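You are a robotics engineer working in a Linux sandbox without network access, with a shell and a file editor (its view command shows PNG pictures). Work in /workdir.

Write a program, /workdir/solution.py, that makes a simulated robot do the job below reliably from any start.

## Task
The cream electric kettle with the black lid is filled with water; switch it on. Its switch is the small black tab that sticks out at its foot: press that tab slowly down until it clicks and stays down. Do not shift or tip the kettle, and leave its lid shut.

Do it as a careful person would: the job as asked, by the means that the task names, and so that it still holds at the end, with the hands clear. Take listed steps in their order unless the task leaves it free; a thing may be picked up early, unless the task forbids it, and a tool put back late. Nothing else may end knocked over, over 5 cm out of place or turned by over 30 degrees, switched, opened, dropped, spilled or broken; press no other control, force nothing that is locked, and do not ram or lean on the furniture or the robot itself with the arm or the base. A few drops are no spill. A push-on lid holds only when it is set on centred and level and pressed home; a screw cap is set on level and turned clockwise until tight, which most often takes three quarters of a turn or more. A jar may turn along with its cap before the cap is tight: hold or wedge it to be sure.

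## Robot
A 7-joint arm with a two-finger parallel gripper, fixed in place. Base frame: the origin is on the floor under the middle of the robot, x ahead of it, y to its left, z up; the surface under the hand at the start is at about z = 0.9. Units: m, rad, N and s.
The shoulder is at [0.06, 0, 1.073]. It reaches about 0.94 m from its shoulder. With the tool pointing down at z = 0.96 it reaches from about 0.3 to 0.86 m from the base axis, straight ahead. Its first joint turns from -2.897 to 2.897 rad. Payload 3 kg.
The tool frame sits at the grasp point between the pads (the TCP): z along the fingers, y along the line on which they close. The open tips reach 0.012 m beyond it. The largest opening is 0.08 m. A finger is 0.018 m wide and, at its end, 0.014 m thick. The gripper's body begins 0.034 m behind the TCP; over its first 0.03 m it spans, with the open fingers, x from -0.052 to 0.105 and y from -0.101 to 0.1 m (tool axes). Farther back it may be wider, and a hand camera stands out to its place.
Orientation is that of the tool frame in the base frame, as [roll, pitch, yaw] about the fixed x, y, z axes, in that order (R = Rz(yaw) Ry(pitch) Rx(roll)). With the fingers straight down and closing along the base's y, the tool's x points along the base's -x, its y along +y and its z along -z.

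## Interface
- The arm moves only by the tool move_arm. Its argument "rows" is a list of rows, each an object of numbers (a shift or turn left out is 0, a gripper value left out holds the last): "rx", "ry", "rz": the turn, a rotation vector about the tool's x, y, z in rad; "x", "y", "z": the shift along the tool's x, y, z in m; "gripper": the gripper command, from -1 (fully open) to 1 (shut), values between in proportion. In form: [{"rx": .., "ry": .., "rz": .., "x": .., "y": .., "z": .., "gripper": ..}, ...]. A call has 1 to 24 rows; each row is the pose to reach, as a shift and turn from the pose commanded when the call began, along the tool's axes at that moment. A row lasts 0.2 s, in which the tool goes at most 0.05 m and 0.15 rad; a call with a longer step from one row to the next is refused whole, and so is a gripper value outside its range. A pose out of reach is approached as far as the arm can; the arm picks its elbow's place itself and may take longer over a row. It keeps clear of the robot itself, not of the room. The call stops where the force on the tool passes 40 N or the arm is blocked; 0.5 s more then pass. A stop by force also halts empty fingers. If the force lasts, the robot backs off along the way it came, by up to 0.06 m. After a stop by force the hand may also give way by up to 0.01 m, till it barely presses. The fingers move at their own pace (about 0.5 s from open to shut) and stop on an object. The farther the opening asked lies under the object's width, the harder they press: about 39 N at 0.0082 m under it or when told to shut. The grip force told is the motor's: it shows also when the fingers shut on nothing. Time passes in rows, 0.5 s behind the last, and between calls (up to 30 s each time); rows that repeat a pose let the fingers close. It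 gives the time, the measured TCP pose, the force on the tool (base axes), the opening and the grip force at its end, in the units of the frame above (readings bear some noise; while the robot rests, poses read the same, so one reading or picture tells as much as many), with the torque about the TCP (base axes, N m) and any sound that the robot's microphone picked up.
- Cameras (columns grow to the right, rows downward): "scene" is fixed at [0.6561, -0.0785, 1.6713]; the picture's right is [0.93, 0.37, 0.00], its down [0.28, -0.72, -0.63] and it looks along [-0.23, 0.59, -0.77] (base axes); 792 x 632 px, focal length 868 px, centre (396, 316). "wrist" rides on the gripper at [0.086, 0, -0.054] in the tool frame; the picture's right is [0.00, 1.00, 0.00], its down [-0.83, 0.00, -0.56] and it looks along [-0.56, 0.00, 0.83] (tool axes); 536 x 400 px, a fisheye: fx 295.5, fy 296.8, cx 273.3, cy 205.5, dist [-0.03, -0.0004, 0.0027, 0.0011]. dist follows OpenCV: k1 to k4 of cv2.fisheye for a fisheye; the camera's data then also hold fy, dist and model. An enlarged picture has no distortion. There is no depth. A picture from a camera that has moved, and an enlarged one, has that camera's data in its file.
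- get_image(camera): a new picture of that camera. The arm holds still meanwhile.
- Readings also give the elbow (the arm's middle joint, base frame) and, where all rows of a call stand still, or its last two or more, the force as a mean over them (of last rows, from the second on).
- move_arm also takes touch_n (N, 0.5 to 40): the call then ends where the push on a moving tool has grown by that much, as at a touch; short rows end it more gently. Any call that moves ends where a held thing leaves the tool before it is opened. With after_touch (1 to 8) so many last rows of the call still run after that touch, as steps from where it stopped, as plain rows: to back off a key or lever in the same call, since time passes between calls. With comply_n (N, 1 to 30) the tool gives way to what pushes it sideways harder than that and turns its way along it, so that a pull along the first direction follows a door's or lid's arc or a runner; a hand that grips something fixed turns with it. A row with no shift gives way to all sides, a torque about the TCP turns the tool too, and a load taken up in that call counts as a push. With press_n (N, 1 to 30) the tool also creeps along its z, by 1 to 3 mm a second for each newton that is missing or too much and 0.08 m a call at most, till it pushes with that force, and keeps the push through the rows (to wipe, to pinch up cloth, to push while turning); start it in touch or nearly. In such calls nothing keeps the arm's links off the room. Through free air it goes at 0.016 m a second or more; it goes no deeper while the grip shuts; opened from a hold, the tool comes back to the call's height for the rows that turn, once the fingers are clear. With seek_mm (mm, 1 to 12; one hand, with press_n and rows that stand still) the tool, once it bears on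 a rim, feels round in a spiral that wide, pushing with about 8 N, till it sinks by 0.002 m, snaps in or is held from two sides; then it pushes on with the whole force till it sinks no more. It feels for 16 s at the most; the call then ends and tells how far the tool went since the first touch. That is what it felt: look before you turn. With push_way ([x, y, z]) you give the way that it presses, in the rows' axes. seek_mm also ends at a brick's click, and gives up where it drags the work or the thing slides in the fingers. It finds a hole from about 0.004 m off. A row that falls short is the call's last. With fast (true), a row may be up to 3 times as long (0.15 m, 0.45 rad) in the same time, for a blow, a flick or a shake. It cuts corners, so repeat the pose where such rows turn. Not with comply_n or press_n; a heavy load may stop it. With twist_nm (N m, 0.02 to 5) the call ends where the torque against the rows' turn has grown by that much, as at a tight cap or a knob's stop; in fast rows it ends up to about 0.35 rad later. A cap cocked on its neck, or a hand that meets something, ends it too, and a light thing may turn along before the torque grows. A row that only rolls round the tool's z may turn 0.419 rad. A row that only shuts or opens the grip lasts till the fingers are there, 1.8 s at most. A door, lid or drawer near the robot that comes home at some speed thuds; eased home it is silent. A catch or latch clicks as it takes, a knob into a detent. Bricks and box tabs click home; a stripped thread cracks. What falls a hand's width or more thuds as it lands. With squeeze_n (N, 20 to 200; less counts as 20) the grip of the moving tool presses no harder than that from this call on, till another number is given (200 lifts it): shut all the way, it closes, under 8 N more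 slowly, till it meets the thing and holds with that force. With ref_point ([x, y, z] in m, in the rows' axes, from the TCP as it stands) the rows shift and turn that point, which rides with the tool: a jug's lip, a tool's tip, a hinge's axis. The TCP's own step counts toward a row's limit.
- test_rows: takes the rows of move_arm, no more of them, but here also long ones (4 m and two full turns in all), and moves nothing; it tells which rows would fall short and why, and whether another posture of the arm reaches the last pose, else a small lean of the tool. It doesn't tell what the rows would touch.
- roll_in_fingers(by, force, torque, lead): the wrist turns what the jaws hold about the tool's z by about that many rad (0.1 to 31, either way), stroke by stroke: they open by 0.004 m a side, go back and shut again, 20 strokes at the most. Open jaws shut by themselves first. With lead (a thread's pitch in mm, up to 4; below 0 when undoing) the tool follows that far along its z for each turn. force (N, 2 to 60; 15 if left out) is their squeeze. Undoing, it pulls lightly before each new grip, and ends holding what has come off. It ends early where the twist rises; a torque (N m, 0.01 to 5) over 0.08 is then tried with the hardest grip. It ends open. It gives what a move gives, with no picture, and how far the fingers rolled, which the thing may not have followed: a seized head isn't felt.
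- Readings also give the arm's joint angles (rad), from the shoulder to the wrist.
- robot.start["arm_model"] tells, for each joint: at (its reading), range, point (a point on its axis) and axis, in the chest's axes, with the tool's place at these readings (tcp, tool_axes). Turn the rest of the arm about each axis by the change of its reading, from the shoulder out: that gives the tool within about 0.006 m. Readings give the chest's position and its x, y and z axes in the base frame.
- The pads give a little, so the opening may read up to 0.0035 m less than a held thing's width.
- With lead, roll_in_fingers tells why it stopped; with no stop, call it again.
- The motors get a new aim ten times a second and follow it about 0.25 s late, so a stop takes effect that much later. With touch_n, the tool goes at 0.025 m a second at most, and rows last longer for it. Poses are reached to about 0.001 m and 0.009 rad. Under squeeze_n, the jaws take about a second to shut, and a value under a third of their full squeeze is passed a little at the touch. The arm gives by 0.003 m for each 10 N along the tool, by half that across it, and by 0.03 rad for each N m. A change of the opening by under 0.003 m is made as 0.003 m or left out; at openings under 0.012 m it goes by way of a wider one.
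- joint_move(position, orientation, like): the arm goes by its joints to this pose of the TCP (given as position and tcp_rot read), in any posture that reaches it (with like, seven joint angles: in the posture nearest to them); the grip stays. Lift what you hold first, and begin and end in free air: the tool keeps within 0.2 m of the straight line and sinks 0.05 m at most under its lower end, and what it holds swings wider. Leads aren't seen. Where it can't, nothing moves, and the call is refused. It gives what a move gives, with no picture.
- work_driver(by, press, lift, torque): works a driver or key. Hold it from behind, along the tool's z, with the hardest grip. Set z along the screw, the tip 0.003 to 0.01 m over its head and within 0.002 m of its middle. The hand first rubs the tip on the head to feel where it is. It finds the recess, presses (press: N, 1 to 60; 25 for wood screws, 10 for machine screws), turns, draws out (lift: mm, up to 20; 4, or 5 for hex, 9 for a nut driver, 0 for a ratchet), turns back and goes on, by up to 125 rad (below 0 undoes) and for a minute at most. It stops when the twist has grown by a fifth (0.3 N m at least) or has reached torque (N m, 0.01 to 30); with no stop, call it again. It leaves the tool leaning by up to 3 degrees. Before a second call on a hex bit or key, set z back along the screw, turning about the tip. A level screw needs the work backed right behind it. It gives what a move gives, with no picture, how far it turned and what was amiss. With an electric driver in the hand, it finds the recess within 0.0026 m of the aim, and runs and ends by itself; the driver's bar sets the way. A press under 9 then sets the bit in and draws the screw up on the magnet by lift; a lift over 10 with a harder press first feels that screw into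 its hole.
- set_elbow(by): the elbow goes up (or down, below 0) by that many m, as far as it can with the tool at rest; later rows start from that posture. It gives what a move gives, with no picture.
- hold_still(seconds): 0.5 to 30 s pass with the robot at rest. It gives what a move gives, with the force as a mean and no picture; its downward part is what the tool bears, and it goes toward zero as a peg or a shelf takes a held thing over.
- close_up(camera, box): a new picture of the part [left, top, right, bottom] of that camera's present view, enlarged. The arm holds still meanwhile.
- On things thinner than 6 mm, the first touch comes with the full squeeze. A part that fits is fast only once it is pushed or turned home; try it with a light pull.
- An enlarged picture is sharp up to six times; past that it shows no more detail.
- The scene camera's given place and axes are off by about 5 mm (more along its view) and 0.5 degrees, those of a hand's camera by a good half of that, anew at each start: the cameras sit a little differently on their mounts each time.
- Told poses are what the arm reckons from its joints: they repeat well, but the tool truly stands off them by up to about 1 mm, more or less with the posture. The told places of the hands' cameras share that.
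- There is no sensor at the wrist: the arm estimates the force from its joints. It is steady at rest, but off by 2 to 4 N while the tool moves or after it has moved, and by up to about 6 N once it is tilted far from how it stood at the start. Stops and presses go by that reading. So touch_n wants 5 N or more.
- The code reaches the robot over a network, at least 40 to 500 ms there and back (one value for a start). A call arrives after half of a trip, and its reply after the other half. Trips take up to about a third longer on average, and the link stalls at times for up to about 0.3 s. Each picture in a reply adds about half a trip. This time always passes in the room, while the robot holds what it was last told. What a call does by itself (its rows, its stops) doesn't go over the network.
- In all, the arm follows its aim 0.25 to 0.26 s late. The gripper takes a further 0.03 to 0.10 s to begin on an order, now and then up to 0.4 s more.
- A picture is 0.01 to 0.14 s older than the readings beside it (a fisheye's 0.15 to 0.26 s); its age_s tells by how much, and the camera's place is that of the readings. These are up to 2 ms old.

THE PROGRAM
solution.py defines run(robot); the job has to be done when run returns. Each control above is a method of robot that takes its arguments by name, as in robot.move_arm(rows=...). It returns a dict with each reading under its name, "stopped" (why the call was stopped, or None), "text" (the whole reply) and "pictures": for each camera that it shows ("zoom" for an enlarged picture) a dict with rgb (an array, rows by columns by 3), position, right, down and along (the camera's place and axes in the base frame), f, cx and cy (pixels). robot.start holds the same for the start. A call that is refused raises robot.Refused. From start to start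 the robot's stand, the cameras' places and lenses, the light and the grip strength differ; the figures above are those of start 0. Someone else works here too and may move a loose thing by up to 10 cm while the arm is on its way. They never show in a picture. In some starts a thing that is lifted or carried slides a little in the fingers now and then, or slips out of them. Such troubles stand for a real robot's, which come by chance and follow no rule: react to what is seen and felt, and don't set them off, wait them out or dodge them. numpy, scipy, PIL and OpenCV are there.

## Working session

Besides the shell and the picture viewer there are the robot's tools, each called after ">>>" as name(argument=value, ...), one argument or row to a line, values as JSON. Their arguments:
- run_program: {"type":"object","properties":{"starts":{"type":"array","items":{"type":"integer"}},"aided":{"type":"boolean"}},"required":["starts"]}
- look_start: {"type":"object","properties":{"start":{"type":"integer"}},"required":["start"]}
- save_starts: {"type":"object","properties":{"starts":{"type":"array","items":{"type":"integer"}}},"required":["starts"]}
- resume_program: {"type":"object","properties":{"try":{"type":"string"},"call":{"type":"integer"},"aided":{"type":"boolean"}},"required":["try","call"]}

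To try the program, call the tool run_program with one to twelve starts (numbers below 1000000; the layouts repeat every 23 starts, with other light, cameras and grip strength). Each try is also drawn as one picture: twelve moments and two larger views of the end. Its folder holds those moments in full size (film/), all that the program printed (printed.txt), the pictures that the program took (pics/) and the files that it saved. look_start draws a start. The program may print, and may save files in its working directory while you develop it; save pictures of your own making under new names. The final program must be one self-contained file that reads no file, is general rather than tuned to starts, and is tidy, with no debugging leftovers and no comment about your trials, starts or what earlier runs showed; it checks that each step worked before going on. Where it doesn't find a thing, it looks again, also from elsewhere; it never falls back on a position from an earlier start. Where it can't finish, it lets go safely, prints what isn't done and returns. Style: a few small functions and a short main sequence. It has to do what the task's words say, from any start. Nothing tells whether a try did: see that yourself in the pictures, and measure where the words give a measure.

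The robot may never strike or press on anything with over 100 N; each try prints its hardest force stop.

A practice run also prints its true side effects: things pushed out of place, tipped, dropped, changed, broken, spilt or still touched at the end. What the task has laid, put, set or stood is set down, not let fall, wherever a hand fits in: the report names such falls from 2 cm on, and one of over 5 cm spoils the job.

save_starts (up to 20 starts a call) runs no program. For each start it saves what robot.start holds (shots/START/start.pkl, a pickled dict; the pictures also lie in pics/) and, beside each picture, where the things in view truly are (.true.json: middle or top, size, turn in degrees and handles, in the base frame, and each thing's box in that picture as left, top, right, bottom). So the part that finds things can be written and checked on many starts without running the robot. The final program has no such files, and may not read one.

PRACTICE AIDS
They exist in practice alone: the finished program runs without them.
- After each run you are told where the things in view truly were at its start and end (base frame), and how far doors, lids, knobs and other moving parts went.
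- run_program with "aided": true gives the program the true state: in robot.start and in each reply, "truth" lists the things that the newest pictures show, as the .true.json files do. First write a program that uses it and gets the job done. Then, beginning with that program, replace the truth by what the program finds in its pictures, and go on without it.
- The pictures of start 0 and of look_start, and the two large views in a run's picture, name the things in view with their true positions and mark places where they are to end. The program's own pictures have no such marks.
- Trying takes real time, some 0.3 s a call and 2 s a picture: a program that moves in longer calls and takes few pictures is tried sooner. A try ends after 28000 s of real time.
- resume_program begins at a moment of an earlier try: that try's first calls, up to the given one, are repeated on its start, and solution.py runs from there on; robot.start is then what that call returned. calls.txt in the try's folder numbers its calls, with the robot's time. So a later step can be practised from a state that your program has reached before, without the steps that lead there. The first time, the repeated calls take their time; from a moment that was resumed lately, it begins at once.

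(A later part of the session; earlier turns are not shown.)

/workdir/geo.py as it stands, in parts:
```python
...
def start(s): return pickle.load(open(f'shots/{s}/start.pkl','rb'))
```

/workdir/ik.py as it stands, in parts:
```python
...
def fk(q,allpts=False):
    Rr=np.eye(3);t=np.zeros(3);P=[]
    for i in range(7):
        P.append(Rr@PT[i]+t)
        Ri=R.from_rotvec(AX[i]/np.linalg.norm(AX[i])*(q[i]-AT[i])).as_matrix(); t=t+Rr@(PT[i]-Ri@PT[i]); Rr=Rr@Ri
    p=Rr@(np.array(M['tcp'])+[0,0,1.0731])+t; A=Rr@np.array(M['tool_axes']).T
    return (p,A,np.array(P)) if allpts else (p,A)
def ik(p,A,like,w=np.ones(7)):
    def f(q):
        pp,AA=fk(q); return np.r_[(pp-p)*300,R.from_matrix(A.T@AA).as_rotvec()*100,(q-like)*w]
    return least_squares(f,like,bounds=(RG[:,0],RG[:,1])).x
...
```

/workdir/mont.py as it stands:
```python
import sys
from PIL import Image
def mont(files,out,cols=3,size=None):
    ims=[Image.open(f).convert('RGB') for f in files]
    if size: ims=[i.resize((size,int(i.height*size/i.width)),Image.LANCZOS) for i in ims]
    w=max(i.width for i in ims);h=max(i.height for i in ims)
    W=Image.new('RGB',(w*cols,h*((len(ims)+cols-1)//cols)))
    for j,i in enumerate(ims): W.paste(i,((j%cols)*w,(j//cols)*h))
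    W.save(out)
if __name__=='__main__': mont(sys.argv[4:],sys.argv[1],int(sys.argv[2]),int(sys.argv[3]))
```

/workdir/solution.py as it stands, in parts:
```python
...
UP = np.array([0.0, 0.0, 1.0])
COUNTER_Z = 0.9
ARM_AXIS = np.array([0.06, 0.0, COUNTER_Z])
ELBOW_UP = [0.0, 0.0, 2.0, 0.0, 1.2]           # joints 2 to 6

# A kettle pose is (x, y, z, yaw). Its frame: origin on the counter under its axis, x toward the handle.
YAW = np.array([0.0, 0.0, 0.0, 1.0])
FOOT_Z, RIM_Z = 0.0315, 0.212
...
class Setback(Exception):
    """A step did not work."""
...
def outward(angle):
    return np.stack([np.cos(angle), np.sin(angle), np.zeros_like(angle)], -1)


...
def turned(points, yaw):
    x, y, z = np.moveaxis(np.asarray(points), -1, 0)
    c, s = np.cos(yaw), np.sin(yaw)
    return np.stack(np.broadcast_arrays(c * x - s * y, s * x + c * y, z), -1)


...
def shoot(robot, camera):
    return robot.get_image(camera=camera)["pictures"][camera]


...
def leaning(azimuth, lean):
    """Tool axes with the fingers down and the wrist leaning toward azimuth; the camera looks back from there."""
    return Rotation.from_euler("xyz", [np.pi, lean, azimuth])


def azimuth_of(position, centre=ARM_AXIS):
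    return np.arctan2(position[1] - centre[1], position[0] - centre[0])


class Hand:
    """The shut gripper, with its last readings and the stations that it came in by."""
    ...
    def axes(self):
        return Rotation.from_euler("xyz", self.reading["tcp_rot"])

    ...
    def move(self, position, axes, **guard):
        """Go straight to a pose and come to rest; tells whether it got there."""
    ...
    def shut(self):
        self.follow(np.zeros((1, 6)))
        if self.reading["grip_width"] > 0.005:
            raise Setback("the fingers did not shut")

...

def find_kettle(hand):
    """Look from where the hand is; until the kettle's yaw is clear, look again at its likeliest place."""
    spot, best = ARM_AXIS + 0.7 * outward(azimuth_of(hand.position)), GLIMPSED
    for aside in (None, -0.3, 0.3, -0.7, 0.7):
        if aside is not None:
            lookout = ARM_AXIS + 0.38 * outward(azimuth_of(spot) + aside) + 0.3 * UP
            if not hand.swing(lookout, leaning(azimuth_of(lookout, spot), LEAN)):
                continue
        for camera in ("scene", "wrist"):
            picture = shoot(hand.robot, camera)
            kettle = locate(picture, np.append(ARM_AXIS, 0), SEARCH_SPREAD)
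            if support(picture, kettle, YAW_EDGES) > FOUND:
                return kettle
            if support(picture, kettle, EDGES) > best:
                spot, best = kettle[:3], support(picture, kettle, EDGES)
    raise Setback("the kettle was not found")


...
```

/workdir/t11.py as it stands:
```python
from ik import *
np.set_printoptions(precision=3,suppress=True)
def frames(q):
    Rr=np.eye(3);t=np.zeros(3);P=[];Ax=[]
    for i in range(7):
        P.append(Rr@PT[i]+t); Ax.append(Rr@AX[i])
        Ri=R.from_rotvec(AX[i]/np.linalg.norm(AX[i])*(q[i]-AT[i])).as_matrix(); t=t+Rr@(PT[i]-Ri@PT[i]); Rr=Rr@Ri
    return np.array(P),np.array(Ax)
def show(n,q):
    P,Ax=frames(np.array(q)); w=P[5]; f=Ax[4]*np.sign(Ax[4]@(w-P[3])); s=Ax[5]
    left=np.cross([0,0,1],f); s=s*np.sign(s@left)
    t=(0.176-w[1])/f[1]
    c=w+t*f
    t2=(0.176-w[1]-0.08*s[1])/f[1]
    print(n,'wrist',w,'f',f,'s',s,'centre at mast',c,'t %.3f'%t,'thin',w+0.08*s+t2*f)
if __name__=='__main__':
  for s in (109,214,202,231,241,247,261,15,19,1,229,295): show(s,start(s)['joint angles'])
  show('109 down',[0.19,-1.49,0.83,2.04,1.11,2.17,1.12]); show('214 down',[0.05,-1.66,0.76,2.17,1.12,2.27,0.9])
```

```bash
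cd /workdir && cat > t13.py <<'EOF'
from t11 import *
# in-plane postures for folded waypoints
for az,r,z in ((163,0.42,1.25),(163,0.14,1.44),(163,0.12,1.46),(163,0.15,1.48),(163,0.13,1.50),(70,0.14,1.44)):
    a=np.radians(az);p=np.array([0.06+r*np.cos(a),r*np.sin(a),z])
    for off in (np.pi,np.pi/2):
        A=S.leaning(a+off,0).as_matrix()
        q=ik(p,A,np.array([a,-0.5,0,2,0,1.4,0]),np.array([1,0,3,0,0,0,0.]));pp,AA,P=fk(q,True)
        print(az,r,z,'off',round(off,2),q,'elbow r %.2f z %.2f'%(np.hypot(P[3][0]-.06,P[3][1]),P[3][2]),'wrist',P[5],np.abs(pp-p).max().round(4), 'cam dir',AA[:,0])
EOF
python t13.py
cp main_v5.py solution.py && cat >> solution.py <<'EOF'


def run(robot):
    hand = Hand(robot)
    def state(tag):
        r = hand.reading
        print(tag, np.round(r['position'],3), np.round(r['elbow'],3).tolist(), np.round(r['joint angles'],2), r.get('stopped'))
    def cyl(az,r,z): return np.array([0.06+r*np.cos(az), r*np.sin(az), z])
    def test(tag, way):
        rows=[]
        for az,r,z in way:
            az=np.radians(az)
            step=[*hand.axes.inv().apply(cyl(az,r,z)-hand.position), *(hand.axes.inv()*leaning(az+np.pi/2,0)).as_rotvec()]
            rows.append(dict(zip(("x","y","z","rx","ry","rz"), map(float,step))))
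        print('  ',tag, '::', robot.test_rows(rows=rows)['text'][:200])
    state('start')
    for r in (0.46,0.5,0.54):
        for z in (1.12,1.2):
            test('r%.2f z%.2f'%(r,z), [(120,r,z),(130,r,z),(140,r,z),(150,r,z),(160,r,z),(165,0.42,1.25),(165,0.3,1.35),(165,0.14,1.44),(140,0.14,1.44),(110,0.14,1.44),(70,0.14,1.44),(70,0.4,1.2)])
EOF
```

```text
163 0.42 1.25 off 3.14 [ 2.845 -0.427 -0.     2.051  0.     1.518  0.   ] elbow r 0.06 z 1.39 wrist [-0.258  0.097  1.457] 0.0 cam dir [ 0.956 -0.292  0.   ]
163 0.42 1.25 off 1.57 [ 2.845 -0.427 -0.     2.051  0.     1.518  1.571] elbow r 0.06 z 1.39 wrist [-0.258  0.097  1.457] 0.0 cam dir [-0.292 -0.956 -0.   ]
163 0.14 1.44 off 3.14 [ 2.845 -0.879 -0.     1.757  0.     2.264  0.   ] elbow r 0.19 z 1.34 wrist [0.01  0.015 1.647] 0.0 cam dir [ 0.956 -0.292  0.   ]
163 0.14 1.44 off 1.57 [ 2.845 -0.879 -0.     1.757  0.     2.264  1.571] elbow r 0.19 z 1.34 wrist [0.01  0.015 1.647] 0.0 cam dir [-0.292 -0.956 -0.   ]
163 0.12 1.46 off 3.14 [ 2.845 -0.865 -0.     1.668  0.     2.339  0.   ] elbow r 0.19 z 1.34 wrist [0.029 0.009 1.667] 0.0 cam dir [ 0.956 -0.292  0.   ]
163 0.12 1.46 off 1.57 [ 2.845 -0.865 -0.     1.668  0.     2.339  1.571] elbow r 0.19 z 1.34 wrist [0.029 0.009 1.667] 0.0 cam dir [-0.292 -0.956 -0.   ]
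163 0.15 1.48 off 3.14 [ 2.845 -0.753 -0.     1.552  0.     2.342  0.   ] elbow r 0.16 z 1.36 wrist [0.001 0.018 1.687] 0.0 cam dir [ 0.956 -0.292  0.   ]
163 0.15 1.48 off 1.57 [ 2.845 -0.753 -0.     1.552  0.     2.342  1.571] elbow r 0.16 z 1.36 wrist [0.001 0.018 1.687] 0.0 cam dir [-0.292 -0.956 -0.   ]
163 0.13 1.5 off 3.14 [ 2.845 -0.729 -0.     1.448  0.     2.422  0.   ] elbow r 0.15 z 1.36 wrist [0.02  0.012 1.707] 0.0 cam dir [ 0.956 -0.292  0.   ]
163 0.13 1.5 off 1.57 [ 2.845 -0.729 -0.     1.448  0.     2.422  1.571] elbow r 0.15 z 1.36 wrist [0.02  0.012 1.707] 0.0 cam dir [-0.292 -0.956 -0.   ]
70 0.14 1.44 off 3.14 [ 1.222 -0.879 -0.     1.757  0.     2.264  0.   ] elbow r 0.19 z 1.34 wrist [0.078 0.049 1.647] 0.0 cam dir [-0.342 -0.94   0.   ]
70 0.14 1.44 off 1.57 [ 1.222 -0.879 -0.     1.757  0.     2.264  1.571] elbow r 0.19 z 1.34 wrist [0.078 0.049 1.647] 0.0 cam dir [-0.94   0.342 -0.   ]
```

>>> run_program(
  starts=[109,214],
  aided=true,
)

```text
start 109: the program ran to its end; ended at 2 s after 6 calls; force stops 0; side effects: none; picture: runs/026_start109/film.png
truly, at the start (base frame, m): kettle switch middle [0.256, 0.685, 0.938], turned to -0.0 degrees (shut 0.0, open 14.0); spoon middle [-0.054, 0.662, 0.992], turned -45.0 degrees; utensil crock middle [-0.06, 0.668, 0.965], turned -45.0 degrees
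truly, at the end (base frame, m): kettle switch middle [0.256, 0.685, 0.938], turned to -0.0 degrees (shut 0.0, open 14.0); spoon middle [-0.054, 0.662, 0.992], turned -45.0 degrees; utensil crock middle [-0.06, 0.668, 0.965], turned -45.0 degrees
truly, parts that move: kettle switch turns from 0 (shut) to 14 (open) degrees: -0 at the start, -0 to -0 on the way, -0 at the end
start [-0.156  0.38   1.193] [-0.088, -0.092, 1.349] [ 0.92 -0.7   0.87  2.13  0.52  1.52  1.63] None
   r0.46 z1.12 :: would fall short: row 9, 10, 11, 12 (row 9: the arm would meet the robot's body; short by 0.007 m and 0.052 rad; another posture of the arm reaches the last pose)
   r0.46 z1.20 :: would fall short: row 9, 10, 11, 12 (row 9: the arm would meet the robot's body; short by 0.007 m and 0.052 rad; another posture of the arm reaches the last pose)
   r0.50 z1.12 :: would fall short: row 9, 10, 11, 12 (row 9: the arm would meet the robot's body; short by 0.007 m and 0.052 rad; another posture of the arm reaches the last pose)
   r0.50 z1.20 :: would fall short: row 9, 10, 11, 12 (row 9: the arm would meet the robot's body; short by 0.007 m and 0.052 rad; another posture of the arm reaches the last pose)
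   r0.54 z1.12 :: would fall short: row 9, 10, 11, 12 (row 9: the arm would meet the robot's body; short by 0.007 m and 0.052 rad; another posture of the arm reaches the last pose)
   r0.54 z1.20 :: would fall short: row 9, 10, 11, 12 (row 9: the arm would meet the robot's body; short by 0.007 m and 0.052 rad; another posture of the arm reaches the last pose)

start 214: the program ran to its end; ended at 0 s after 6 calls; force stops 0; side effects: none; picture: runs/026_start214/film.png
truly, at the start (base frame, m): kettle switch middle [0.22, 0.65, 0.938], turned to -0.0 degrees (shut 0.0, open 14.0); spoon middle [-0.09, 0.627, 0.992], turned -45.0 degrees; utensil crock middle [-0.096, 0.633, 0.965], turned -45.0 degrees; kettle lid middle [0.115, 0.682, 1.115], turned to -0.0 degrees (shut 0.0, open 82.0); kettle middle [0.135, 0.701, 1.014], turned 45.0 degrees
truly, at the end (base frame, m): kettle switch middle [0.22, 0.65, 0.938], turned to -0.0 degrees (shut 0.0, open 14.0); spoon middle [-0.09, 0.627, 0.992], turned -45.0 degrees; utensil crock middle [-0.096, 0.633, 0.965], turned -45.0 degrees; kettle lid middle [0.115, 0.682, 1.115], turned to -0.0 degrees (shut 0.0, open 82.0); kettle middle [0.135, 0.701, 1.014], turned 45.0 degrees
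truly, parts that move: kettle switch turns from 0 (shut) to 14 (open) degrees: -0 at the start, -0 to -0 on the way, -0 at the end; kettle lid turns from 0 (shut) to 82 (open) degrees: -0 at the start, -0 to -0 on the way, -0 at the end
start [-0.098  0.366  1.173] [-0.14, -0.106, 1.308] [ 0.76 -0.92  0.85  2.26  0.64  1.58  1.38] None
   r0.46 z1.12 :: would fall short: row 9, 10, 11, 12 (row 9: the arm would meet the robot's body; short by 0.032 m and 0.227 rad; another posture of the arm reaches the last pose)
   r0.46 z1.20 :: would fall short: row 9, 10, 11, 12 (row 9: the arm would meet the robot's body; short by 0.032 m and 0.227 rad; another posture of the arm reaches the last pose)
   r0.50 z1.12 :: would fall short: row 9, 10, 11, 12 (row 9: the arm would meet the robot's body; short by 0.032 m and 0.227 rad; another posture of the arm reaches the last pose)
   r0.50 z1.20 :: would fall short: row 9, 10, 11, 12 (row 9: the arm would meet the robot's body; short by 0.032 m and 0.227 rad; another posture of the arm reaches the last pose)
   r0.54 z1.12 :: would fall short: row 9, 10, 11, 12 (row 9: the arm would meet the robot's body; short by 0.032 m and 0.227 rad; another posture of the arm reaches the last pose)
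   r0.54 z1.20 :: would fall short: row 9, 10, 11, 12 (row 9: the arm would meet the robot's body; short by 0.032 m and 0.227 rad; another posture of the arm reaches the last pose)
```

```bash
cd /workdir && cp main_v5.py solution.py && cat >> solution.py <<'EOF'


def run(robot):
    hand = Hand(robot)
    def state(tag):
        r = hand.reading
        print(tag, np.round(r['position'],3), np.round(r['elbow'],3).tolist(), np.round(r['joint angles'],2), r.get('stopped'), r['clock'], np.round(r['ft_force'],1))
    def cyl(az,r,z): return np.array([0.06+r*np.cos(az), r*np.sin(az), z])
    state('start')
    hand.shut()
    for az,r,z,how in ((135,0.48,1.2,'m'),(160,0.44,1.22,'m'),(160,0.12,1.48,'j'),(70,0.12,1.48,'j')):
        az=np.radians(az); goal=cyl(az,r,z),leaning(az+np.pi,0)
        if how=='m':
            ok=hand.move(*goal)
        else:
            try:
                hand.reading = robot.joint_move(position=goal[0].tolist(), orientation=goal[1].as_euler('xyz').tolist(), like=[float(az),-0.8,0,1.6,0,2.3,0]); ok=True
            except robot.Refused as e:
                print(e); ok=False
        state(str(ok)); shoot(robot,'wrist'); shoot(robot,'scene')
        if not ok: break
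EOF
```

```text
(no output)
```

>>> run_program(
  starts=[109,214],
  aided=true,
)

```text
start 109: the program ran to its end; ended at 18 s after 13 calls; force stops 0; side effects: none; picture: runs/027_start109/film.png
truly, at the start (base frame, m): kettle switch middle [0.256, 0.685, 0.938], turned to -0.0 degrees (shut 0.0, open 14.0); spoon middle [-0.054, 0.662, 0.992], turned -45.0 degrees; utensil crock middle [-0.06, 0.668, 0.965], turned -45.0 degrees
truly, at the end (base frame, m): kettle switch middle [0.256, 0.685, 0.938], turned to -0.0 degrees (shut 0.0, open 14.0)
truly, parts that move: kettle switch turns from 0 (shut) to 14 (open) degrees: -0 at the start, -0 to -0 on the way, -0 at the end
start [-0.156  0.38   1.193] [-0.088, -0.092, 1.349] [ 0.92 -0.7   0.87  2.13  0.52  1.52  1.63] None 0.0 [0. 0. 0.]
True [-0.28  0.34  1.2 ] [-0.005, -0.056, 1.388] [ 1.44 -0.38  0.77  2.01  0.27  1.41 -0.22] None 6.2 [-0.9 -0.8  0. ]
True [-0.353  0.15   1.221] [0.022, -0.142, 1.365] [ 1.72 -0.61  0.8   2.06  0.43  1.54 -0.39] None 9.4 [ 0.2 -0.1  0.2]
True [-0.053  0.041  1.48 ] [0.214, -0.077, 1.351] [ 2.68 -0.81  0.02  1.56  0.02  2.38 -0.08] None 12.8 [-0.7 -0.8  0.6]
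True [0.101 0.113 1.48 ] [-0.007, -0.158, 1.351] [ 1.18 -0.81  0.01  1.56  0.01  2.39 -0.03] None 17.2 [ 2.7 -2.1 -0.6]

start 214: the program ran to its end; ended at 15 s after 13 calls; force stops 0; side effects: none; picture: runs/027_start214/film.png
truly, at the start (base frame, m): kettle switch middle [0.22, 0.65, 0.938], turned to -0.0 degrees (shut 0.0, open 14.0); spoon middle [-0.09, 0.627, 0.992], turned -45.0 degrees; utensil crock middle [-0.096, 0.633, 0.965], turned -45.0 degrees; kettle lid middle [0.115, 0.682, 1.115], turned to -0.0 degrees (shut 0.0, open 82.0); kettle middle [0.135, 0.701, 1.014], turned 45.0 degrees
truly, at the end (base frame, m): kettle switch middle [0.22, 0.65, 0.938], turned to -0.0 degrees (shut 0.0, open 14.0)
truly, parts that move: kettle switch turns from 0 (shut) to 14 (open) degrees: -0 at the start, -0 to -0 on the way, -0 at the end; kettle lid turns from 0 (shut) to 82 (open) degrees: -0 at the start, -0 to -0 on the way, -0 at the end
start [-0.098  0.366  1.173] [-0.14, -0.106, 1.308] [ 0.76 -0.92  0.85  2.26  0.64  1.58  1.38] None 0.0 [0. 0. 0.]
True [-0.28   0.339  1.2  ] [-0.027, -0.068, 1.38] [ 1.28 -0.45  0.89  2.    0.34  1.44 -0.28] None 5.9 [ 0.9  0.4 -0.7]
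True [-0.353  0.151  1.219] [0.003, -0.162, 1.35] [ 1.6  -0.69  0.86  2.06  0.5   1.58 -0.46] None 8.3 [ 0.   1.2 -1.3]
True [-0.052  0.041  1.48 ] [0.214, -0.077, 1.351] [ 2.69 -0.81  0.02  1.56  0.02  2.39 -0.08] None 11.2 [-0.2 -0.4 -0.4]
True [0.101 0.113 1.48 ] [-0.006, -0.159, 1.351] [ 1.18 -0.81  0.01  1.57  0.01  2.38 -0.03] None 14.6 [-1.2 -0.2  0.6]
```

```bash
cd /workdir && ls runs/027_start109/pics && python mont.py pics/m.png 4 480 $(ls runs/027_start214/pics/*wrist.png | tail -4) $(ls runs/027_start214/pics/*scene.png | tail -4) $(ls runs/027_start109/pics/*wrist.png | tail -4)
```

```text
000_scene.json
000_scene.png
000_wrist.json
000_wrist.png
004_wrist.json
004_wrist.png
005_scene.json
005_scene.png
007_wrist.json
007_wrist.png
008_scene.json
008_scene.png
010_wrist.json
010_wrist.png
011_scene.json
011_scene.png
013_wrist.json
013_wrist.png
014_scene.json
014_scene.png
```

View /workdir/pics/m.png

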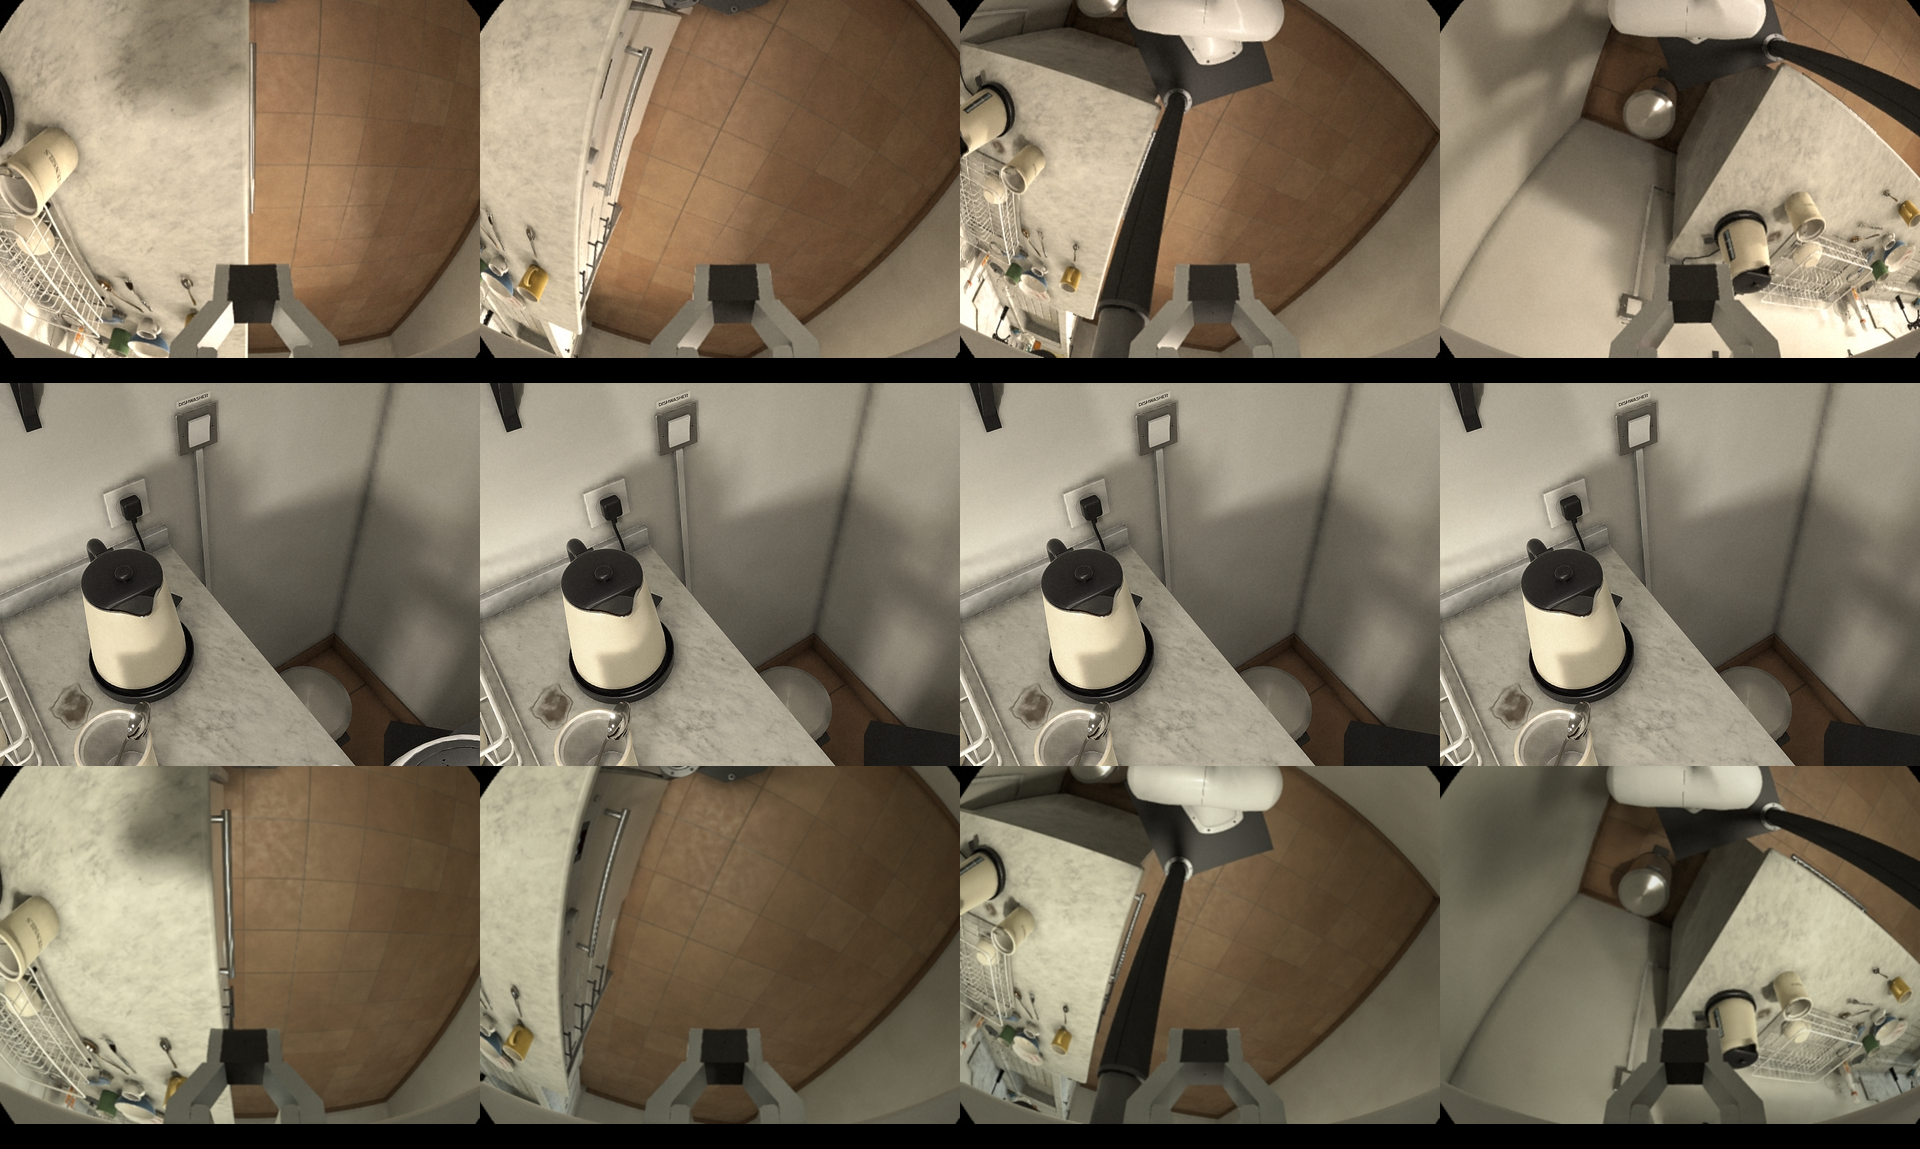

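```bash
cd /workdir && cp main_v5.py main_v6.py && python - <<'EOF'
s=open('main_v6.py').read()
s=s.replace('''ELBOW_UP = [0.0, 0.0, 2.0, 0.0, 1.2]           # joints 2 to 6
''','''ELBOW_UP = [0.0, 0.0, 2.0, 0.0, 1.2]           # joints 2 to 6
MAST = np.array([-0.165, 0.176, COUNTER_Z])    # the camera mast on the robot's own stand
FOREARM_BOW = 0.085                            # how far the forearm bends out to its left
''')
s=s.replace('''def find_kettle(hand):
''','''def clear_the_mast(hand):
    """A forearm hooked behind the robot's mast is led round its back, then folded to pass inside it."""
    elbow = np.array(hand.reading["elbow"])
    ahead, left, _ = turned(MAST - elbow, -azimuth_of(hand.position, elbow))
    if ahead < 0 or left > FOREARM_BOW:
        return
    for go, azimuth, radius, height in ((hand.move, 2.35, 0.48, 0.3), (hand.move, 2.8, 0.44, 0.32),
                                        (hand.move_joints, 2.8, 0.12, 0.58), (hand.move_joints, 1.2, 0.12, 0.58)):
        if not go(ARM_AXIS + radius * outward(azimuth) + height * UP, leaning(azimuth + np.pi, 0)):
            raise Setback("the arm did not get round its mast")


def find_kettle(hand):
''')
s=s.replace('''            hand.shut()
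''','''            hand.shut()
            clear_the_mast(hand)
''')
open('main_v6.py','w').write(s)
EOF
cp main_v6.py solution.py
cat > t14.py <<'EOF'
from geo import *
import solution as S, os
out=[]
for s in sorted(map(int,os.listdir('shots'))):
    d=start(s); e=np.array(d['elbow']); a,l,_=S.turned(S.MAST-e,-S.azimuth_of(np.array(d['position']),e))
    out.append((round(float(l),3),round(float(a),3),s))
print(len(out)); print(sorted(out)[:25])
EOF
python t14.py
```

```text
141
[(0.038, 0.276, 109), (0.05, 0.279, 214), (0.119, 0.14, 227), (0.12, 0.209, 264), (0.122, 0.222, 247), (0.122, 0.258, 19), (0.123, 0.213, 241), (0.125, 0.175, 251), (0.125, 0.249, 231), (0.13, 0.217, 15), (0.131, 0.182, 235), (0.131, 0.209, 28), (0.133, 0.148, 250), (0.135, 0.181, 206), (0.136, 0.191, 291), (0.14, 0.177, 222), (0.141, 0.259, 202), (0.142, 0.229, 205), (0.142, 0.243, 261), (0.145, 0.175, 37), (0.147, -0.144, 23), (0.149, 0.261, 1), (0.15, 0.175, 257), (0.151, 0.128, 272), (0.152, 0.161, 221)]
```

>>> save_starts(
  starts=[300,301,302,303,304,305,306,307,308,309,310,311,312,313,314,315,316,317,318,319],
)

```text
shots/300: start.pkl, pics/000_scene.true.json, pics/000_wrist.true.json
shots/301: start.pkl, pics/000_scene.true.json, pics/000_wrist.true.json
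shots/302: start.pkl, pics/000_scene.true.json, pics/000_wrist.true.json
shots/303: start.pkl, pics/000_scene.true.json, pics/000_wrist.true.json
shots/304: start.pkl, pics/000_scene.true.json, pics/000_wrist.true.json
shots/305: start.pkl, pics/000_scene.true.json, pics/000_wrist.true.json
shots/306: start.pkl, pics/000_scene.true.json, pics/000_wrist.true.json
shots/307: start.pkl, pics/000_scene.true.json, pics/000_wrist.true.json
shots/308: start.pkl, pics/000_scene.true.json, pics/000_wrist.true.json
shots/309: start.pkl, pics/000_scene.true.json, pics/000_wrist.true.json
shots/310: start.pkl, pics/000_scene.true.json, pics/000_wrist.true.json
shots/311: start.pkl, pics/000_scene.true.json, pics/000_wrist.true.json
shots/312: start.pkl, pics/000_scene.true.json, pics/000_wrist.true.json
shots/313: start.pkl, pics/000_scene.true.json, pics/000_wrist.true.json
shots/314: start.pkl, pics/000_scene.true.json, pics/000_wrist.true.json
shots/315: start.pkl, pics/000_scene.true.json, pics/000_wrist.true.json
shots/316: start.pkl, pics/000_scene.true.json, pics/000_wrist.true.json
shots/317: start.pkl, pics/000_scene.true.json, pics/000_wrist.true.json
shots/318: start.pkl, pics/000_scene.true.json, pics/000_wrist.true.json
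shots/319: start.pkl, pics/000_scene.true.json, pics/000_wrist.true.json
```

>>> run_program(
  starts=[109,214],
)

```text
start 109: the program ran to its end; ended at 63 s after 34 calls; force stops 0; side effects: none; picture: runs/029_start109/film.png
truly, at the start (base frame, m): kettle switch middle [0.256, 0.685, 0.938], turned to -0.0 degrees (shut 0.0, open 14.0); spoon middle [-0.054, 0.662, 0.992], turned -45.0 degrees; utensil crock middle [-0.06, 0.668, 0.965], turned -45.0 degrees
truly, at the end (base frame, m): kettle switch middle [0.255, 0.685, 0.928], turned to 14.0 degrees (shut 0.0, open 14.0); kettle base plug middle [0.388, 0.798, 1.04], turned -45.0 degrees; kettle lid middle [0.151, 0.717, 1.115], turned to -0.0 degrees (shut 0.0, open 82.0); kettle middle [0.171, 0.736, 1.014], turned 45.0 degrees; kettle base cord middle [0.328, 0.787, 0.926]; kettle base middle [0.15, 0.713, 0.911], turned -45.0 degrees; spoon middle [-0.054, 0.662, 0.992], turned -45.0 degrees; utensil crock middle [-0.06, 0.668, 0.965], turned -45.0 degrees
truly, parts that move: kettle switch turns from 0 (shut) to 14 (open) degrees: -0 at the start, -0 to 14 on the way, 14 at the end; kettle lid turns from 0 (shut) to 82 (open) degrees: -0 at the start, -0 to -0 on the way, -0 at the end; dishwasher wall switch turns from -7 (shut) to 7 (open) degrees: 7 at the start, 7 to 7 on the way, 7 at the end
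The kettle is on: its tab stays down and its lamp is lit.

start 214: the program ran to its end; ended at 20 s after 16 calls; force stops 0; side effects: none; picture: runs/029_start214/film.png
truly, at the start (base frame, m): kettle switch middle [0.22, 0.65, 0.938], turned to -0.0 degrees (shut 0.0, open 14.0); spoon middle [-0.09, 0.627, 0.992], turned -45.0 degrees; utensil crock middle [-0.096, 0.633, 0.965], turned -45.0 degrees; kettle lid middle [0.115, 0.682, 1.115], turned to -0.0 degrees (shut 0.0, open 82.0); kettle middle [0.135, 0.701, 1.014], turned 45.0 degrees
truly, at the end (base frame, m): kettle switch middle [0.22, 0.65, 0.938], turned to -0.0 degrees (shut 0.0, open 14.0)
truly, parts that move: kettle switch turns from 0 (shut) to 14 (open) degrees: -0 at the start, -0 to -0 on the way, -0 at the end; kettle lid turns from 0 (shut) to 82 (open) degrees: -0 at the start, -0 to -0 on the way, -0 at the end
Setback: the arm did not get round its mast.
Setback: the arm did not get round its mast.
Setback: the arm did not get round its mast.
Setback: the arm did not get round its mast.
Not done: the kettle could not be seen to be switched on.
```

```bash
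cd /workdir && cut -c1-330 runs/029_start214/calls.txt; echo; cut -c1-200 runs/029_start109/calls.txt | head -14
```

```text
1 1.2 s move_arm
2 6.0 s move_arm
3 8.3 s move_arm
4 10.3 s joint_move
5 11.1 s move_arm
6 11.8 s move_arm
7 12.6 s move_arm
8 13.4 s move_arm
9 14.2 s move_arm
10 14.9 s move_arm
11 15.7 s move_arm
12 16.5 s move_arm
13 17.2 s move_arm
14 18.0 s move_arm
15 18.8 s move_arm
16 19.6 s move_arm

1 1.3 s move_arm
2 6.2 s move_arm
3 8.6 s move_arm
4 10.9 s joint_move
5 13.6 s joint_move
6 14.0 s get_image
7 19.3 s joint_move
8 22.2 s joint_move
9 22.4 s get_image
10 26.5 s joint_move
11 26.8 s get_image
12 34.4 s move_arm
13 34.7 s get_image
14 39.9 s move_arm
```

View /workdir/runs/029_start214/film.png

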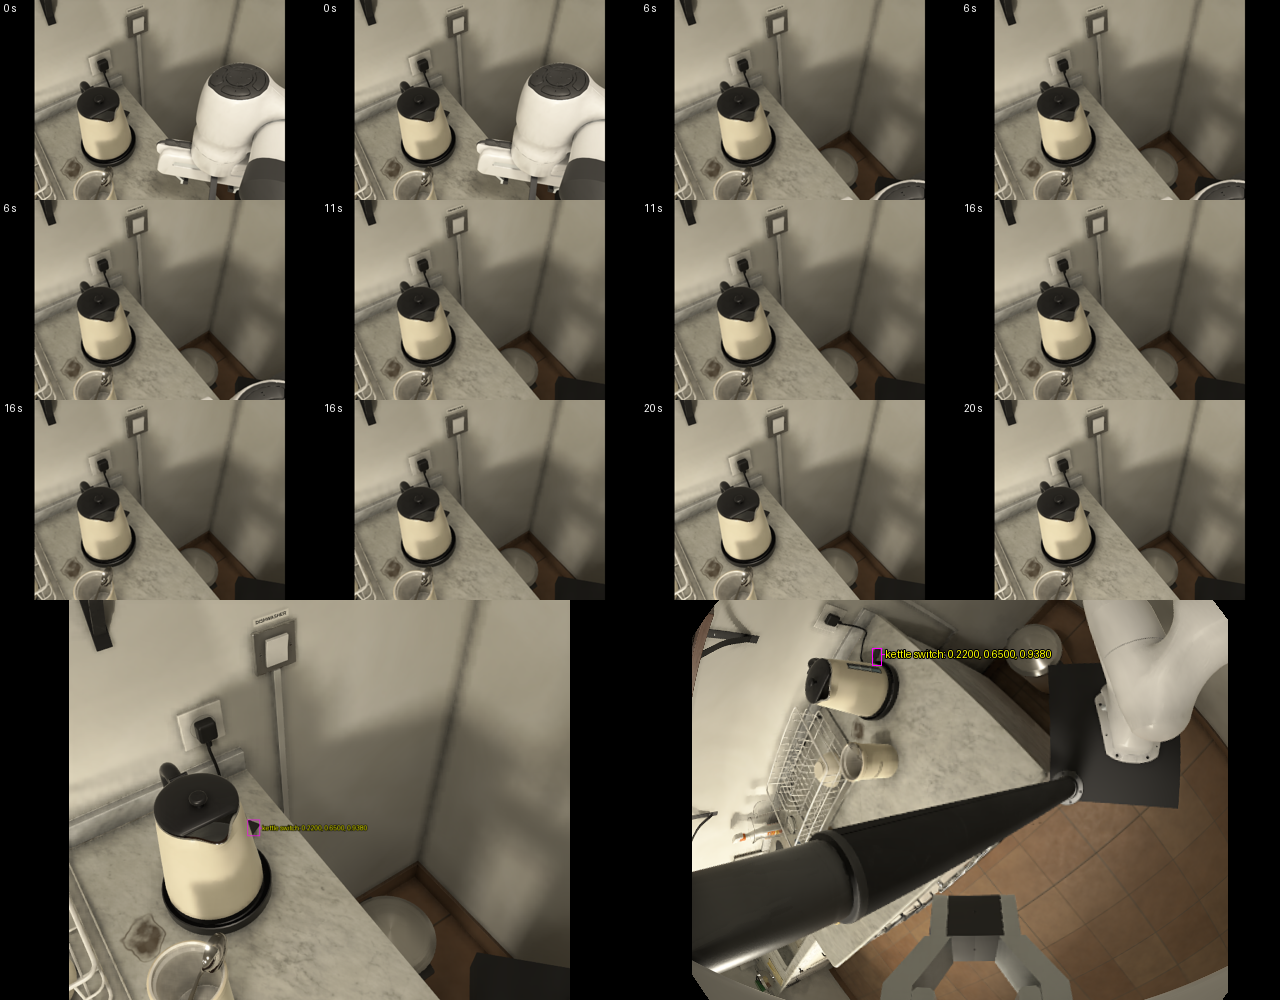

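```bash
cd /workdir && cp main_v6.py solution.py && cat >> solution.py <<'EOF'


def run(robot):
    hand = Hand(robot)
    def state(tag):
        r = hand.reading
        print(tag, np.round(r['position'],3), np.round(r['elbow'],3).tolist(), np.round(r['joint angles'],2), r.get('stopped'), r['clock'])
    jm = robot.joint_move
    hand.shut()
    for go, azimuth, radius, height in ((hand.move, 2.35, 0.48, 0.3), (hand.move, 2.8, 0.44, 0.32),
                                        (hand.move_joints, 2.8, 0.12, 0.58), (hand.move_joints, 1.2, 0.12, 0.58)):
        state(str(go(ARM_AXIS + radius * outward(azimuth) + height * UP, leaning(azimuth + np.pi, 0))))
EOF
```

```text
(no output)
```

>>> run_program(
  starts=[109,214],
  aided=true,
)

```text
start 109: the program ran to its end; ended at 14 s after 5 calls; force stops 0; side effects: none; picture: runs/030_start109/film.png
truly, at the start (base frame, m): kettle switch middle [0.256, 0.685, 0.938], turned to -0.0 degrees (shut 0.0, open 14.0); spoon middle [-0.054, 0.662, 0.992], turned -45.0 degrees; utensil crock middle [-0.06, 0.668, 0.965], turned -45.0 degrees
truly, at the end (base frame, m): kettle switch middle [0.256, 0.685, 0.938], turned to -0.0 degrees (shut 0.0, open 14.0)
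truly, parts that move: kettle switch turns from 0 (shut) to 14 (open) degrees: -0 at the start, -0 to -0 on the way, -0 at the end
True [-0.278  0.342  1.2  ] [-0.005, -0.054, 1.388] [ 1.44 -0.38  0.77  2.01  0.26  1.41 -0.22] None 6.2
True [-0.354  0.147  1.22 ] [0.023, -0.144, 1.364] [ 1.73 -0.62  0.8   2.06  0.43  1.54 -0.39] None 8.6
True [-0.053  0.04   1.48 ] [0.155, -0.152, 1.346] [ 2.18 -0.83  0.12  1.55  0.13  2.41 -0.44] None 10.9
True [0.104 0.112 1.48 ] [-0.008, -0.156, 1.352] [ 1.16 -0.8   0.01  1.56  0.01  2.39 -0.02] None 13.6

start 214: the program ran to its end; ended at 13 s after 5 calls; force stops 0; side effects: none; picture: runs/030_start214/film.png
truly, at the start (base frame, m): kettle switch middle [0.22, 0.65, 0.938], turned to -0.0 degrees (shut 0.0, open 14.0); spoon middle [-0.09, 0.627, 0.992], turned -45.0 degrees; utensil crock middle [-0.096, 0.633, 0.965], turned -45.0 degrees; kettle lid middle [0.115, 0.682, 1.115], turned to -0.0 degrees (shut 0.0, open 82.0); kettle middle [0.135, 0.701, 1.014], turned 45.0 degrees
truly, at the end (base frame, m): kettle switch middle [0.22, 0.65, 0.938], turned to -0.0 degrees (shut 0.0, open 14.0)
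truly, parts that move: kettle switch turns from 0 (shut) to 14 (open) degrees: -0 at the start, -0 to -0 on the way, -0 at the end; kettle lid turns from 0 (shut) to 82 (open) degrees: -0 at the start, -0 to -0 on the way, -0 at the end
True [-0.277  0.342  1.2  ] [-0.027, -0.066, 1.381] [ 1.27 -0.44  0.89  2.    0.34  1.44 -0.28] None 6.0
True [-0.355  0.147  1.219] [0.003, -0.163, 1.35] [ 1.61 -0.7   0.86  2.06  0.51  1.58 -0.46] None 8.3
False [-0.155  0.065  1.436] [0.072, -0.218, 1.316] [ 1.84 -0.93  0.61  1.76 -0.25  2.11 -0.92] the arm was blocked (arm near the robot's body); the commanded pose is now the measured one 10.3
True [0.104 0.112 1.48 ] [-0.008, -0.157, 1.351] [ 1.16 -0.81  0.    1.56  0.01  2.39 -0.02] None 12.8
```

>>> save_starts(
  starts=[320,321,322,323,324,325,326,327,328,329,330,331,332,333,334,335,336,337,338,339],
)

```text
shots/320: start.pkl, pics/000_scene.true.json, pics/000_wrist.true.json
shots/321: start.pkl, pics/000_scene.true.json, pics/000_wrist.true.json
shots/322: start.pkl, pics/000_scene.true.json, pics/000_wrist.true.json
shots/323: start.pkl, pics/000_scene.true.json, pics/000_wrist.true.json
shots/324: start.pkl, pics/000_scene.true.json, pics/000_wrist.true.json
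shots/325: start.pkl, pics/000_scene.true.json, pics/000_wrist.true.json
shots/326: start.pkl, pics/000_scene.true.json, pics/000_wrist.true.json
shots/327: start.pkl, pics/000_scene.true.json, pics/000_wrist.true.json
shots/328: start.pkl, pics/000_scene.true.json, pics/000_wrist.true.json
shots/329: start.pkl, pics/000_scene.true.json, pics/000_wrist.true.json
shots/330: start.pkl, pics/000_scene.true.json, pics/000_wrist.true.json
shots/331: start.pkl, pics/000_scene.true.json, pics/000_wrist.true.json
shots/332: start.pkl, pics/000_scene.true.json, pics/000_wrist.true.json
shots/333: start.pkl, pics/000_scene.true.json, pics/000_wrist.true.json
shots/334: start.pkl, pics/000_scene.true.json, pics/000_wrist.true.json
shots/335: start.pkl, pics/000_scene.true.json, pics/000_wrist.true.json
shots/336: start.pkl, pics/000_scene.true.json, pics/000_wrist.true.json
shots/337: start.pkl, pics/000_scene.true.json, pics/000_wrist.true.json
shots/338: start.pkl, pics/000_scene.true.json, pics/000_wrist.true.json
shots/339: start.pkl, pics/000_scene.true.json, pics/000_wrist.true.json
```

>>> save_starts(
  starts=[340,341,342,343,344,345,346,347,348,349,350,351,352,353,354,355,356,357,358,359],
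)

```text
shots/340: start.pkl, pics/000_scene.true.json, pics/000_wrist.true.json
shots/341: start.pkl, pics/000_scene.true.json, pics/000_wrist.true.json
shots/342: start.pkl, pics/000_scene.true.json, pics/000_wrist.true.json
shots/343: start.pkl, pics/000_scene.true.json, pics/000_wrist.true.json
shots/344: start.pkl, pics/000_scene.true.json, pics/000_wrist.true.json
shots/345: start.pkl, pics/000_scene.true.json, pics/000_wrist.true.json
shots/346: start.pkl, pics/000_scene.true.json, pics/000_wrist.true.json
shots/347: start.pkl, pics/000_scene.true.json, pics/000_wrist.true.json
shots/348: start.pkl, pics/000_scene.true.json, pics/000_wrist.true.json
shots/349: start.pkl, pics/000_scene.true.json, pics/000_wrist.true.json
shots/350: start.pkl, pics/000_scene.true.json, pics/000_wrist.true.json
shots/351: start.pkl, pics/000_scene.true.json, pics/000_wrist.true.json
shots/352: start.pkl, pics/000_scene.true.json, pics/000_wrist.true.json
shots/353: start.pkl, pics/000_scene.true.json, pics/000_wrist.true.json
shots/354: start.pkl, pics/000_scene.true.json, pics/000_wrist.true.json
shots/355: start.pkl, pics/000_scene.true.json, pics/000_wrist.true.json
shots/356: start.pkl, pics/000_scene.true.json, pics/000_wrist.true.json
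shots/357: start.pkl, pics/000_scene.true.json, pics/000_wrist.true.json
shots/358: start.pkl, pics/000_scene.true.json, pics/000_wrist.true.json
shots/359: start.pkl, pics/000_scene.true.json, pics/000_wrist.true.json
```

>>> save_starts(
  starts=[360,361,362,363,364,365,366,367,368,369,370,371,372,373,374,375,376,377,378,379],
)

```text
shots/360: start.pkl, pics/000_scene.true.json, pics/000_wrist.true.json
shots/361: start.pkl, pics/000_scene.true.json, pics/000_wrist.true.json
shots/362: start.pkl, pics/000_scene.true.json, pics/000_wrist.true.json
shots/363: start.pkl, pics/000_scene.true.json, pics/000_wrist.true.json
shots/364: start.pkl, pics/000_scene.true.json, pics/000_wrist.true.json
shots/365: start.pkl, pics/000_scene.true.json, pics/000_wrist.true.json
shots/366: start.pkl, pics/000_scene.true.json, pics/000_wrist.true.json
shots/367: start.pkl, pics/000_scene.true.json, pics/000_wrist.true.json
shots/368: start.pkl, pics/000_scene.true.json, pics/000_wrist.true.json
shots/369: start.pkl, pics/000_scene.true.json, pics/000_wrist.true.json
shots/370: start.pkl, pics/000_scene.true.json, pics/000_wrist.true.json
shots/371: start.pkl, pics/000_scene.true.json, pics/000_wrist.true.json
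shots/372: start.pkl, pics/000_scene.true.json, pics/000_wrist.true.json
shots/373: start.pkl, pics/000_scene.true.json, pics/000_wrist.true.json
shots/374: start.pkl, pics/000_scene.true.json, pics/000_wrist.true.json
shots/375: start.pkl, pics/000_scene.true.json, pics/000_wrist.true.json
shots/376: start.pkl, pics/000_scene.true.json, pics/000_wrist.true.json
shots/377: start.pkl, pics/000_scene.true.json, pics/000_wrist.true.json
shots/378: start.pkl, pics/000_scene.true.json, pics/000_wrist.true.json
shots/379: start.pkl, pics/000_scene.true.json, pics/000_wrist.true.json
```

>>> save_starts(
  starts=[380,381,382,383,384,385,386,387,388,389,390,391,392,393,394,395,396,397,398,399],
)

```text
shots/380: start.pkl, pics/000_scene.true.json, pics/000_wrist.true.json
shots/381: start.pkl, pics/000_scene.true.json, pics/000_wrist.true.json
shots/382: start.pkl, pics/000_scene.true.json, pics/000_wrist.true.json
shots/383: start.pkl, pics/000_scene.true.json, pics/000_wrist.true.json
shots/384: start.pkl, pics/000_scene.true.json, pics/000_wrist.true.json
shots/385: start.pkl, pics/000_scene.true.json, pics/000_wrist.true.json
shots/386: start.pkl, pics/000_scene.true.json, pics/000_wrist.true.json
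shots/387: start.pkl, pics/000_scene.true.json, pics/000_wrist.true.json
shots/388: start.pkl, pics/000_scene.true.json, pics/000_wrist.true.json
shots/389: start.pkl, pics/000_scene.true.json, pics/000_wrist.true.json
shots/390: start.pkl, pics/000_scene.true.json, pics/000_wrist.true.json
shots/391: start.pkl, pics/000_scene.true.json, pics/000_wrist.true.json
shots/392: start.pkl, pics/000_scene.true.json, pics/000_wrist.true.json
shots/393: start.pkl, pics/000_scene.true.json, pics/000_wrist.true.json
shots/394: start.pkl, pics/000_scene.true.json, pics/000_wrist.true.json
shots/395: start.pkl, pics/000_scene.true.json, pics/000_wrist.true.json
shots/396: start.pkl, pics/000_scene.true.json, pics/000_wrist.true.json
shots/397: start.pkl, pics/000_scene.true.json, pics/000_wrist.true.json
shots/398: start.pkl, pics/000_scene.true.json, pics/000_wrist.true.json
shots/399: start.pkl, pics/000_scene.true.json, pics/000_wrist.true.json
```

>>> save_starts(
  starts=[400,401,402,403,404,405,406,407,408,409,410,411,412,413,414,415,416,417,418,419],
)

```text
shots/400: start.pkl, pics/000_scene.true.json, pics/000_wrist.true.json
shots/401: start.pkl, pics/000_scene.true.json, pics/000_wrist.true.json
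shots/402: start.pkl, pics/000_scene.true.json, pics/000_wrist.true.json
shots/403: start.pkl, pics/000_scene.true.json, pics/000_wrist.true.json
shots/404: start.pkl, pics/000_scene.true.json, pics/000_wrist.true.json
shots/405: start.pkl, pics/000_scene.true.json, pics/000_wrist.true.json
shots/406: start.pkl, pics/000_scene.true.json, pics/000_wrist.true.json
shots/407: start.pkl, pics/000_scene.true.json, pics/000_wrist.true.json
shots/408: start.pkl, pics/000_scene.true.json, pics/000_wrist.true.json
shots/409: start.pkl, pics/000_scene.true.json, pics/000_wrist.true.json
shots/410: start.pkl, pics/000_scene.true.json, pics/000_wrist.true.json
shots/411: start.pkl, pics/000_scene.true.json, pics/000_wrist.true.json
shots/412: start.pkl, pics/000_scene.true.json, pics/000_wrist.true.json
shots/413: start.pkl, pics/000_scene.true.json, pics/000_wrist.true.json
shots/414: start.pkl, pics/000_scene.true.json, pics/000_wrist.true.json
shots/415: start.pkl, pics/000_scene.true.json, pics/000_wrist.true.json
shots/416: start.pkl, pics/000_scene.true.json, pics/000_wrist.true.json
shots/417: start.pkl, pics/000_scene.true.json, pics/000_wrist.true.json
shots/418: start.pkl, pics/000_scene.true.json, pics/000_wrist.true.json
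shots/419: start.pkl, pics/000_scene.true.json, pics/000_wrist.true.json
```

>>> save_starts(
  starts=[420,421,422,423,424,425,426,427,428,429,430,431,432,433,434,435,436,437,438,439],
)

```text
shots/420: start.pkl, pics/000_scene.true.json, pics/000_wrist.true.json
shots/421: start.pkl, pics/000_scene.true.json, pics/000_wrist.true.json
shots/422: start.pkl, pics/000_scene.true.json, pics/000_wrist.true.json
shots/423: start.pkl, pics/000_scene.true.json, pics/000_wrist.true.json
shots/424: start.pkl, pics/000_scene.true.json, pics/000_wrist.true.json
shots/425: start.pkl, pics/000_scene.true.json, pics/000_wrist.true.json
shots/426: start.pkl, pics/000_scene.true.json, pics/000_wrist.true.json
shots/427: start.pkl, pics/000_scene.true.json, pics/000_wrist.true.json
shots/428: start.pkl, pics/000_scene.true.json, pics/000_wrist.true.json
shots/429: start.pkl, pics/000_scene.true.json, pics/000_wrist.true.json
shots/430: start.pkl, pics/000_scene.true.json, pics/000_wrist.true.json
shots/431: start.pkl, pics/000_scene.true.json, pics/000_wrist.true.json
shots/432: start.pkl, pics/000_scene.true.json, pics/000_wrist.true.json
shots/433: start.pkl, pics/000_scene.true.json, pics/000_wrist.true.json
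shots/434: start.pkl, pics/000_scene.true.json, pics/000_wrist.true.json
shots/435: start.pkl, pics/000_scene.true.json, pics/000_wrist.true.json
shots/436: start.pkl, pics/000_scene.true.json, pics/000_wrist.true.json
shots/437: start.pkl, pics/000_scene.true.json, pics/000_wrist.true.json
shots/438: start.pkl, pics/000_scene.true.json, pics/000_wrist.true.json
shots/439: start.pkl, pics/000_scene.true.json, pics/000_wrist.true.json
```

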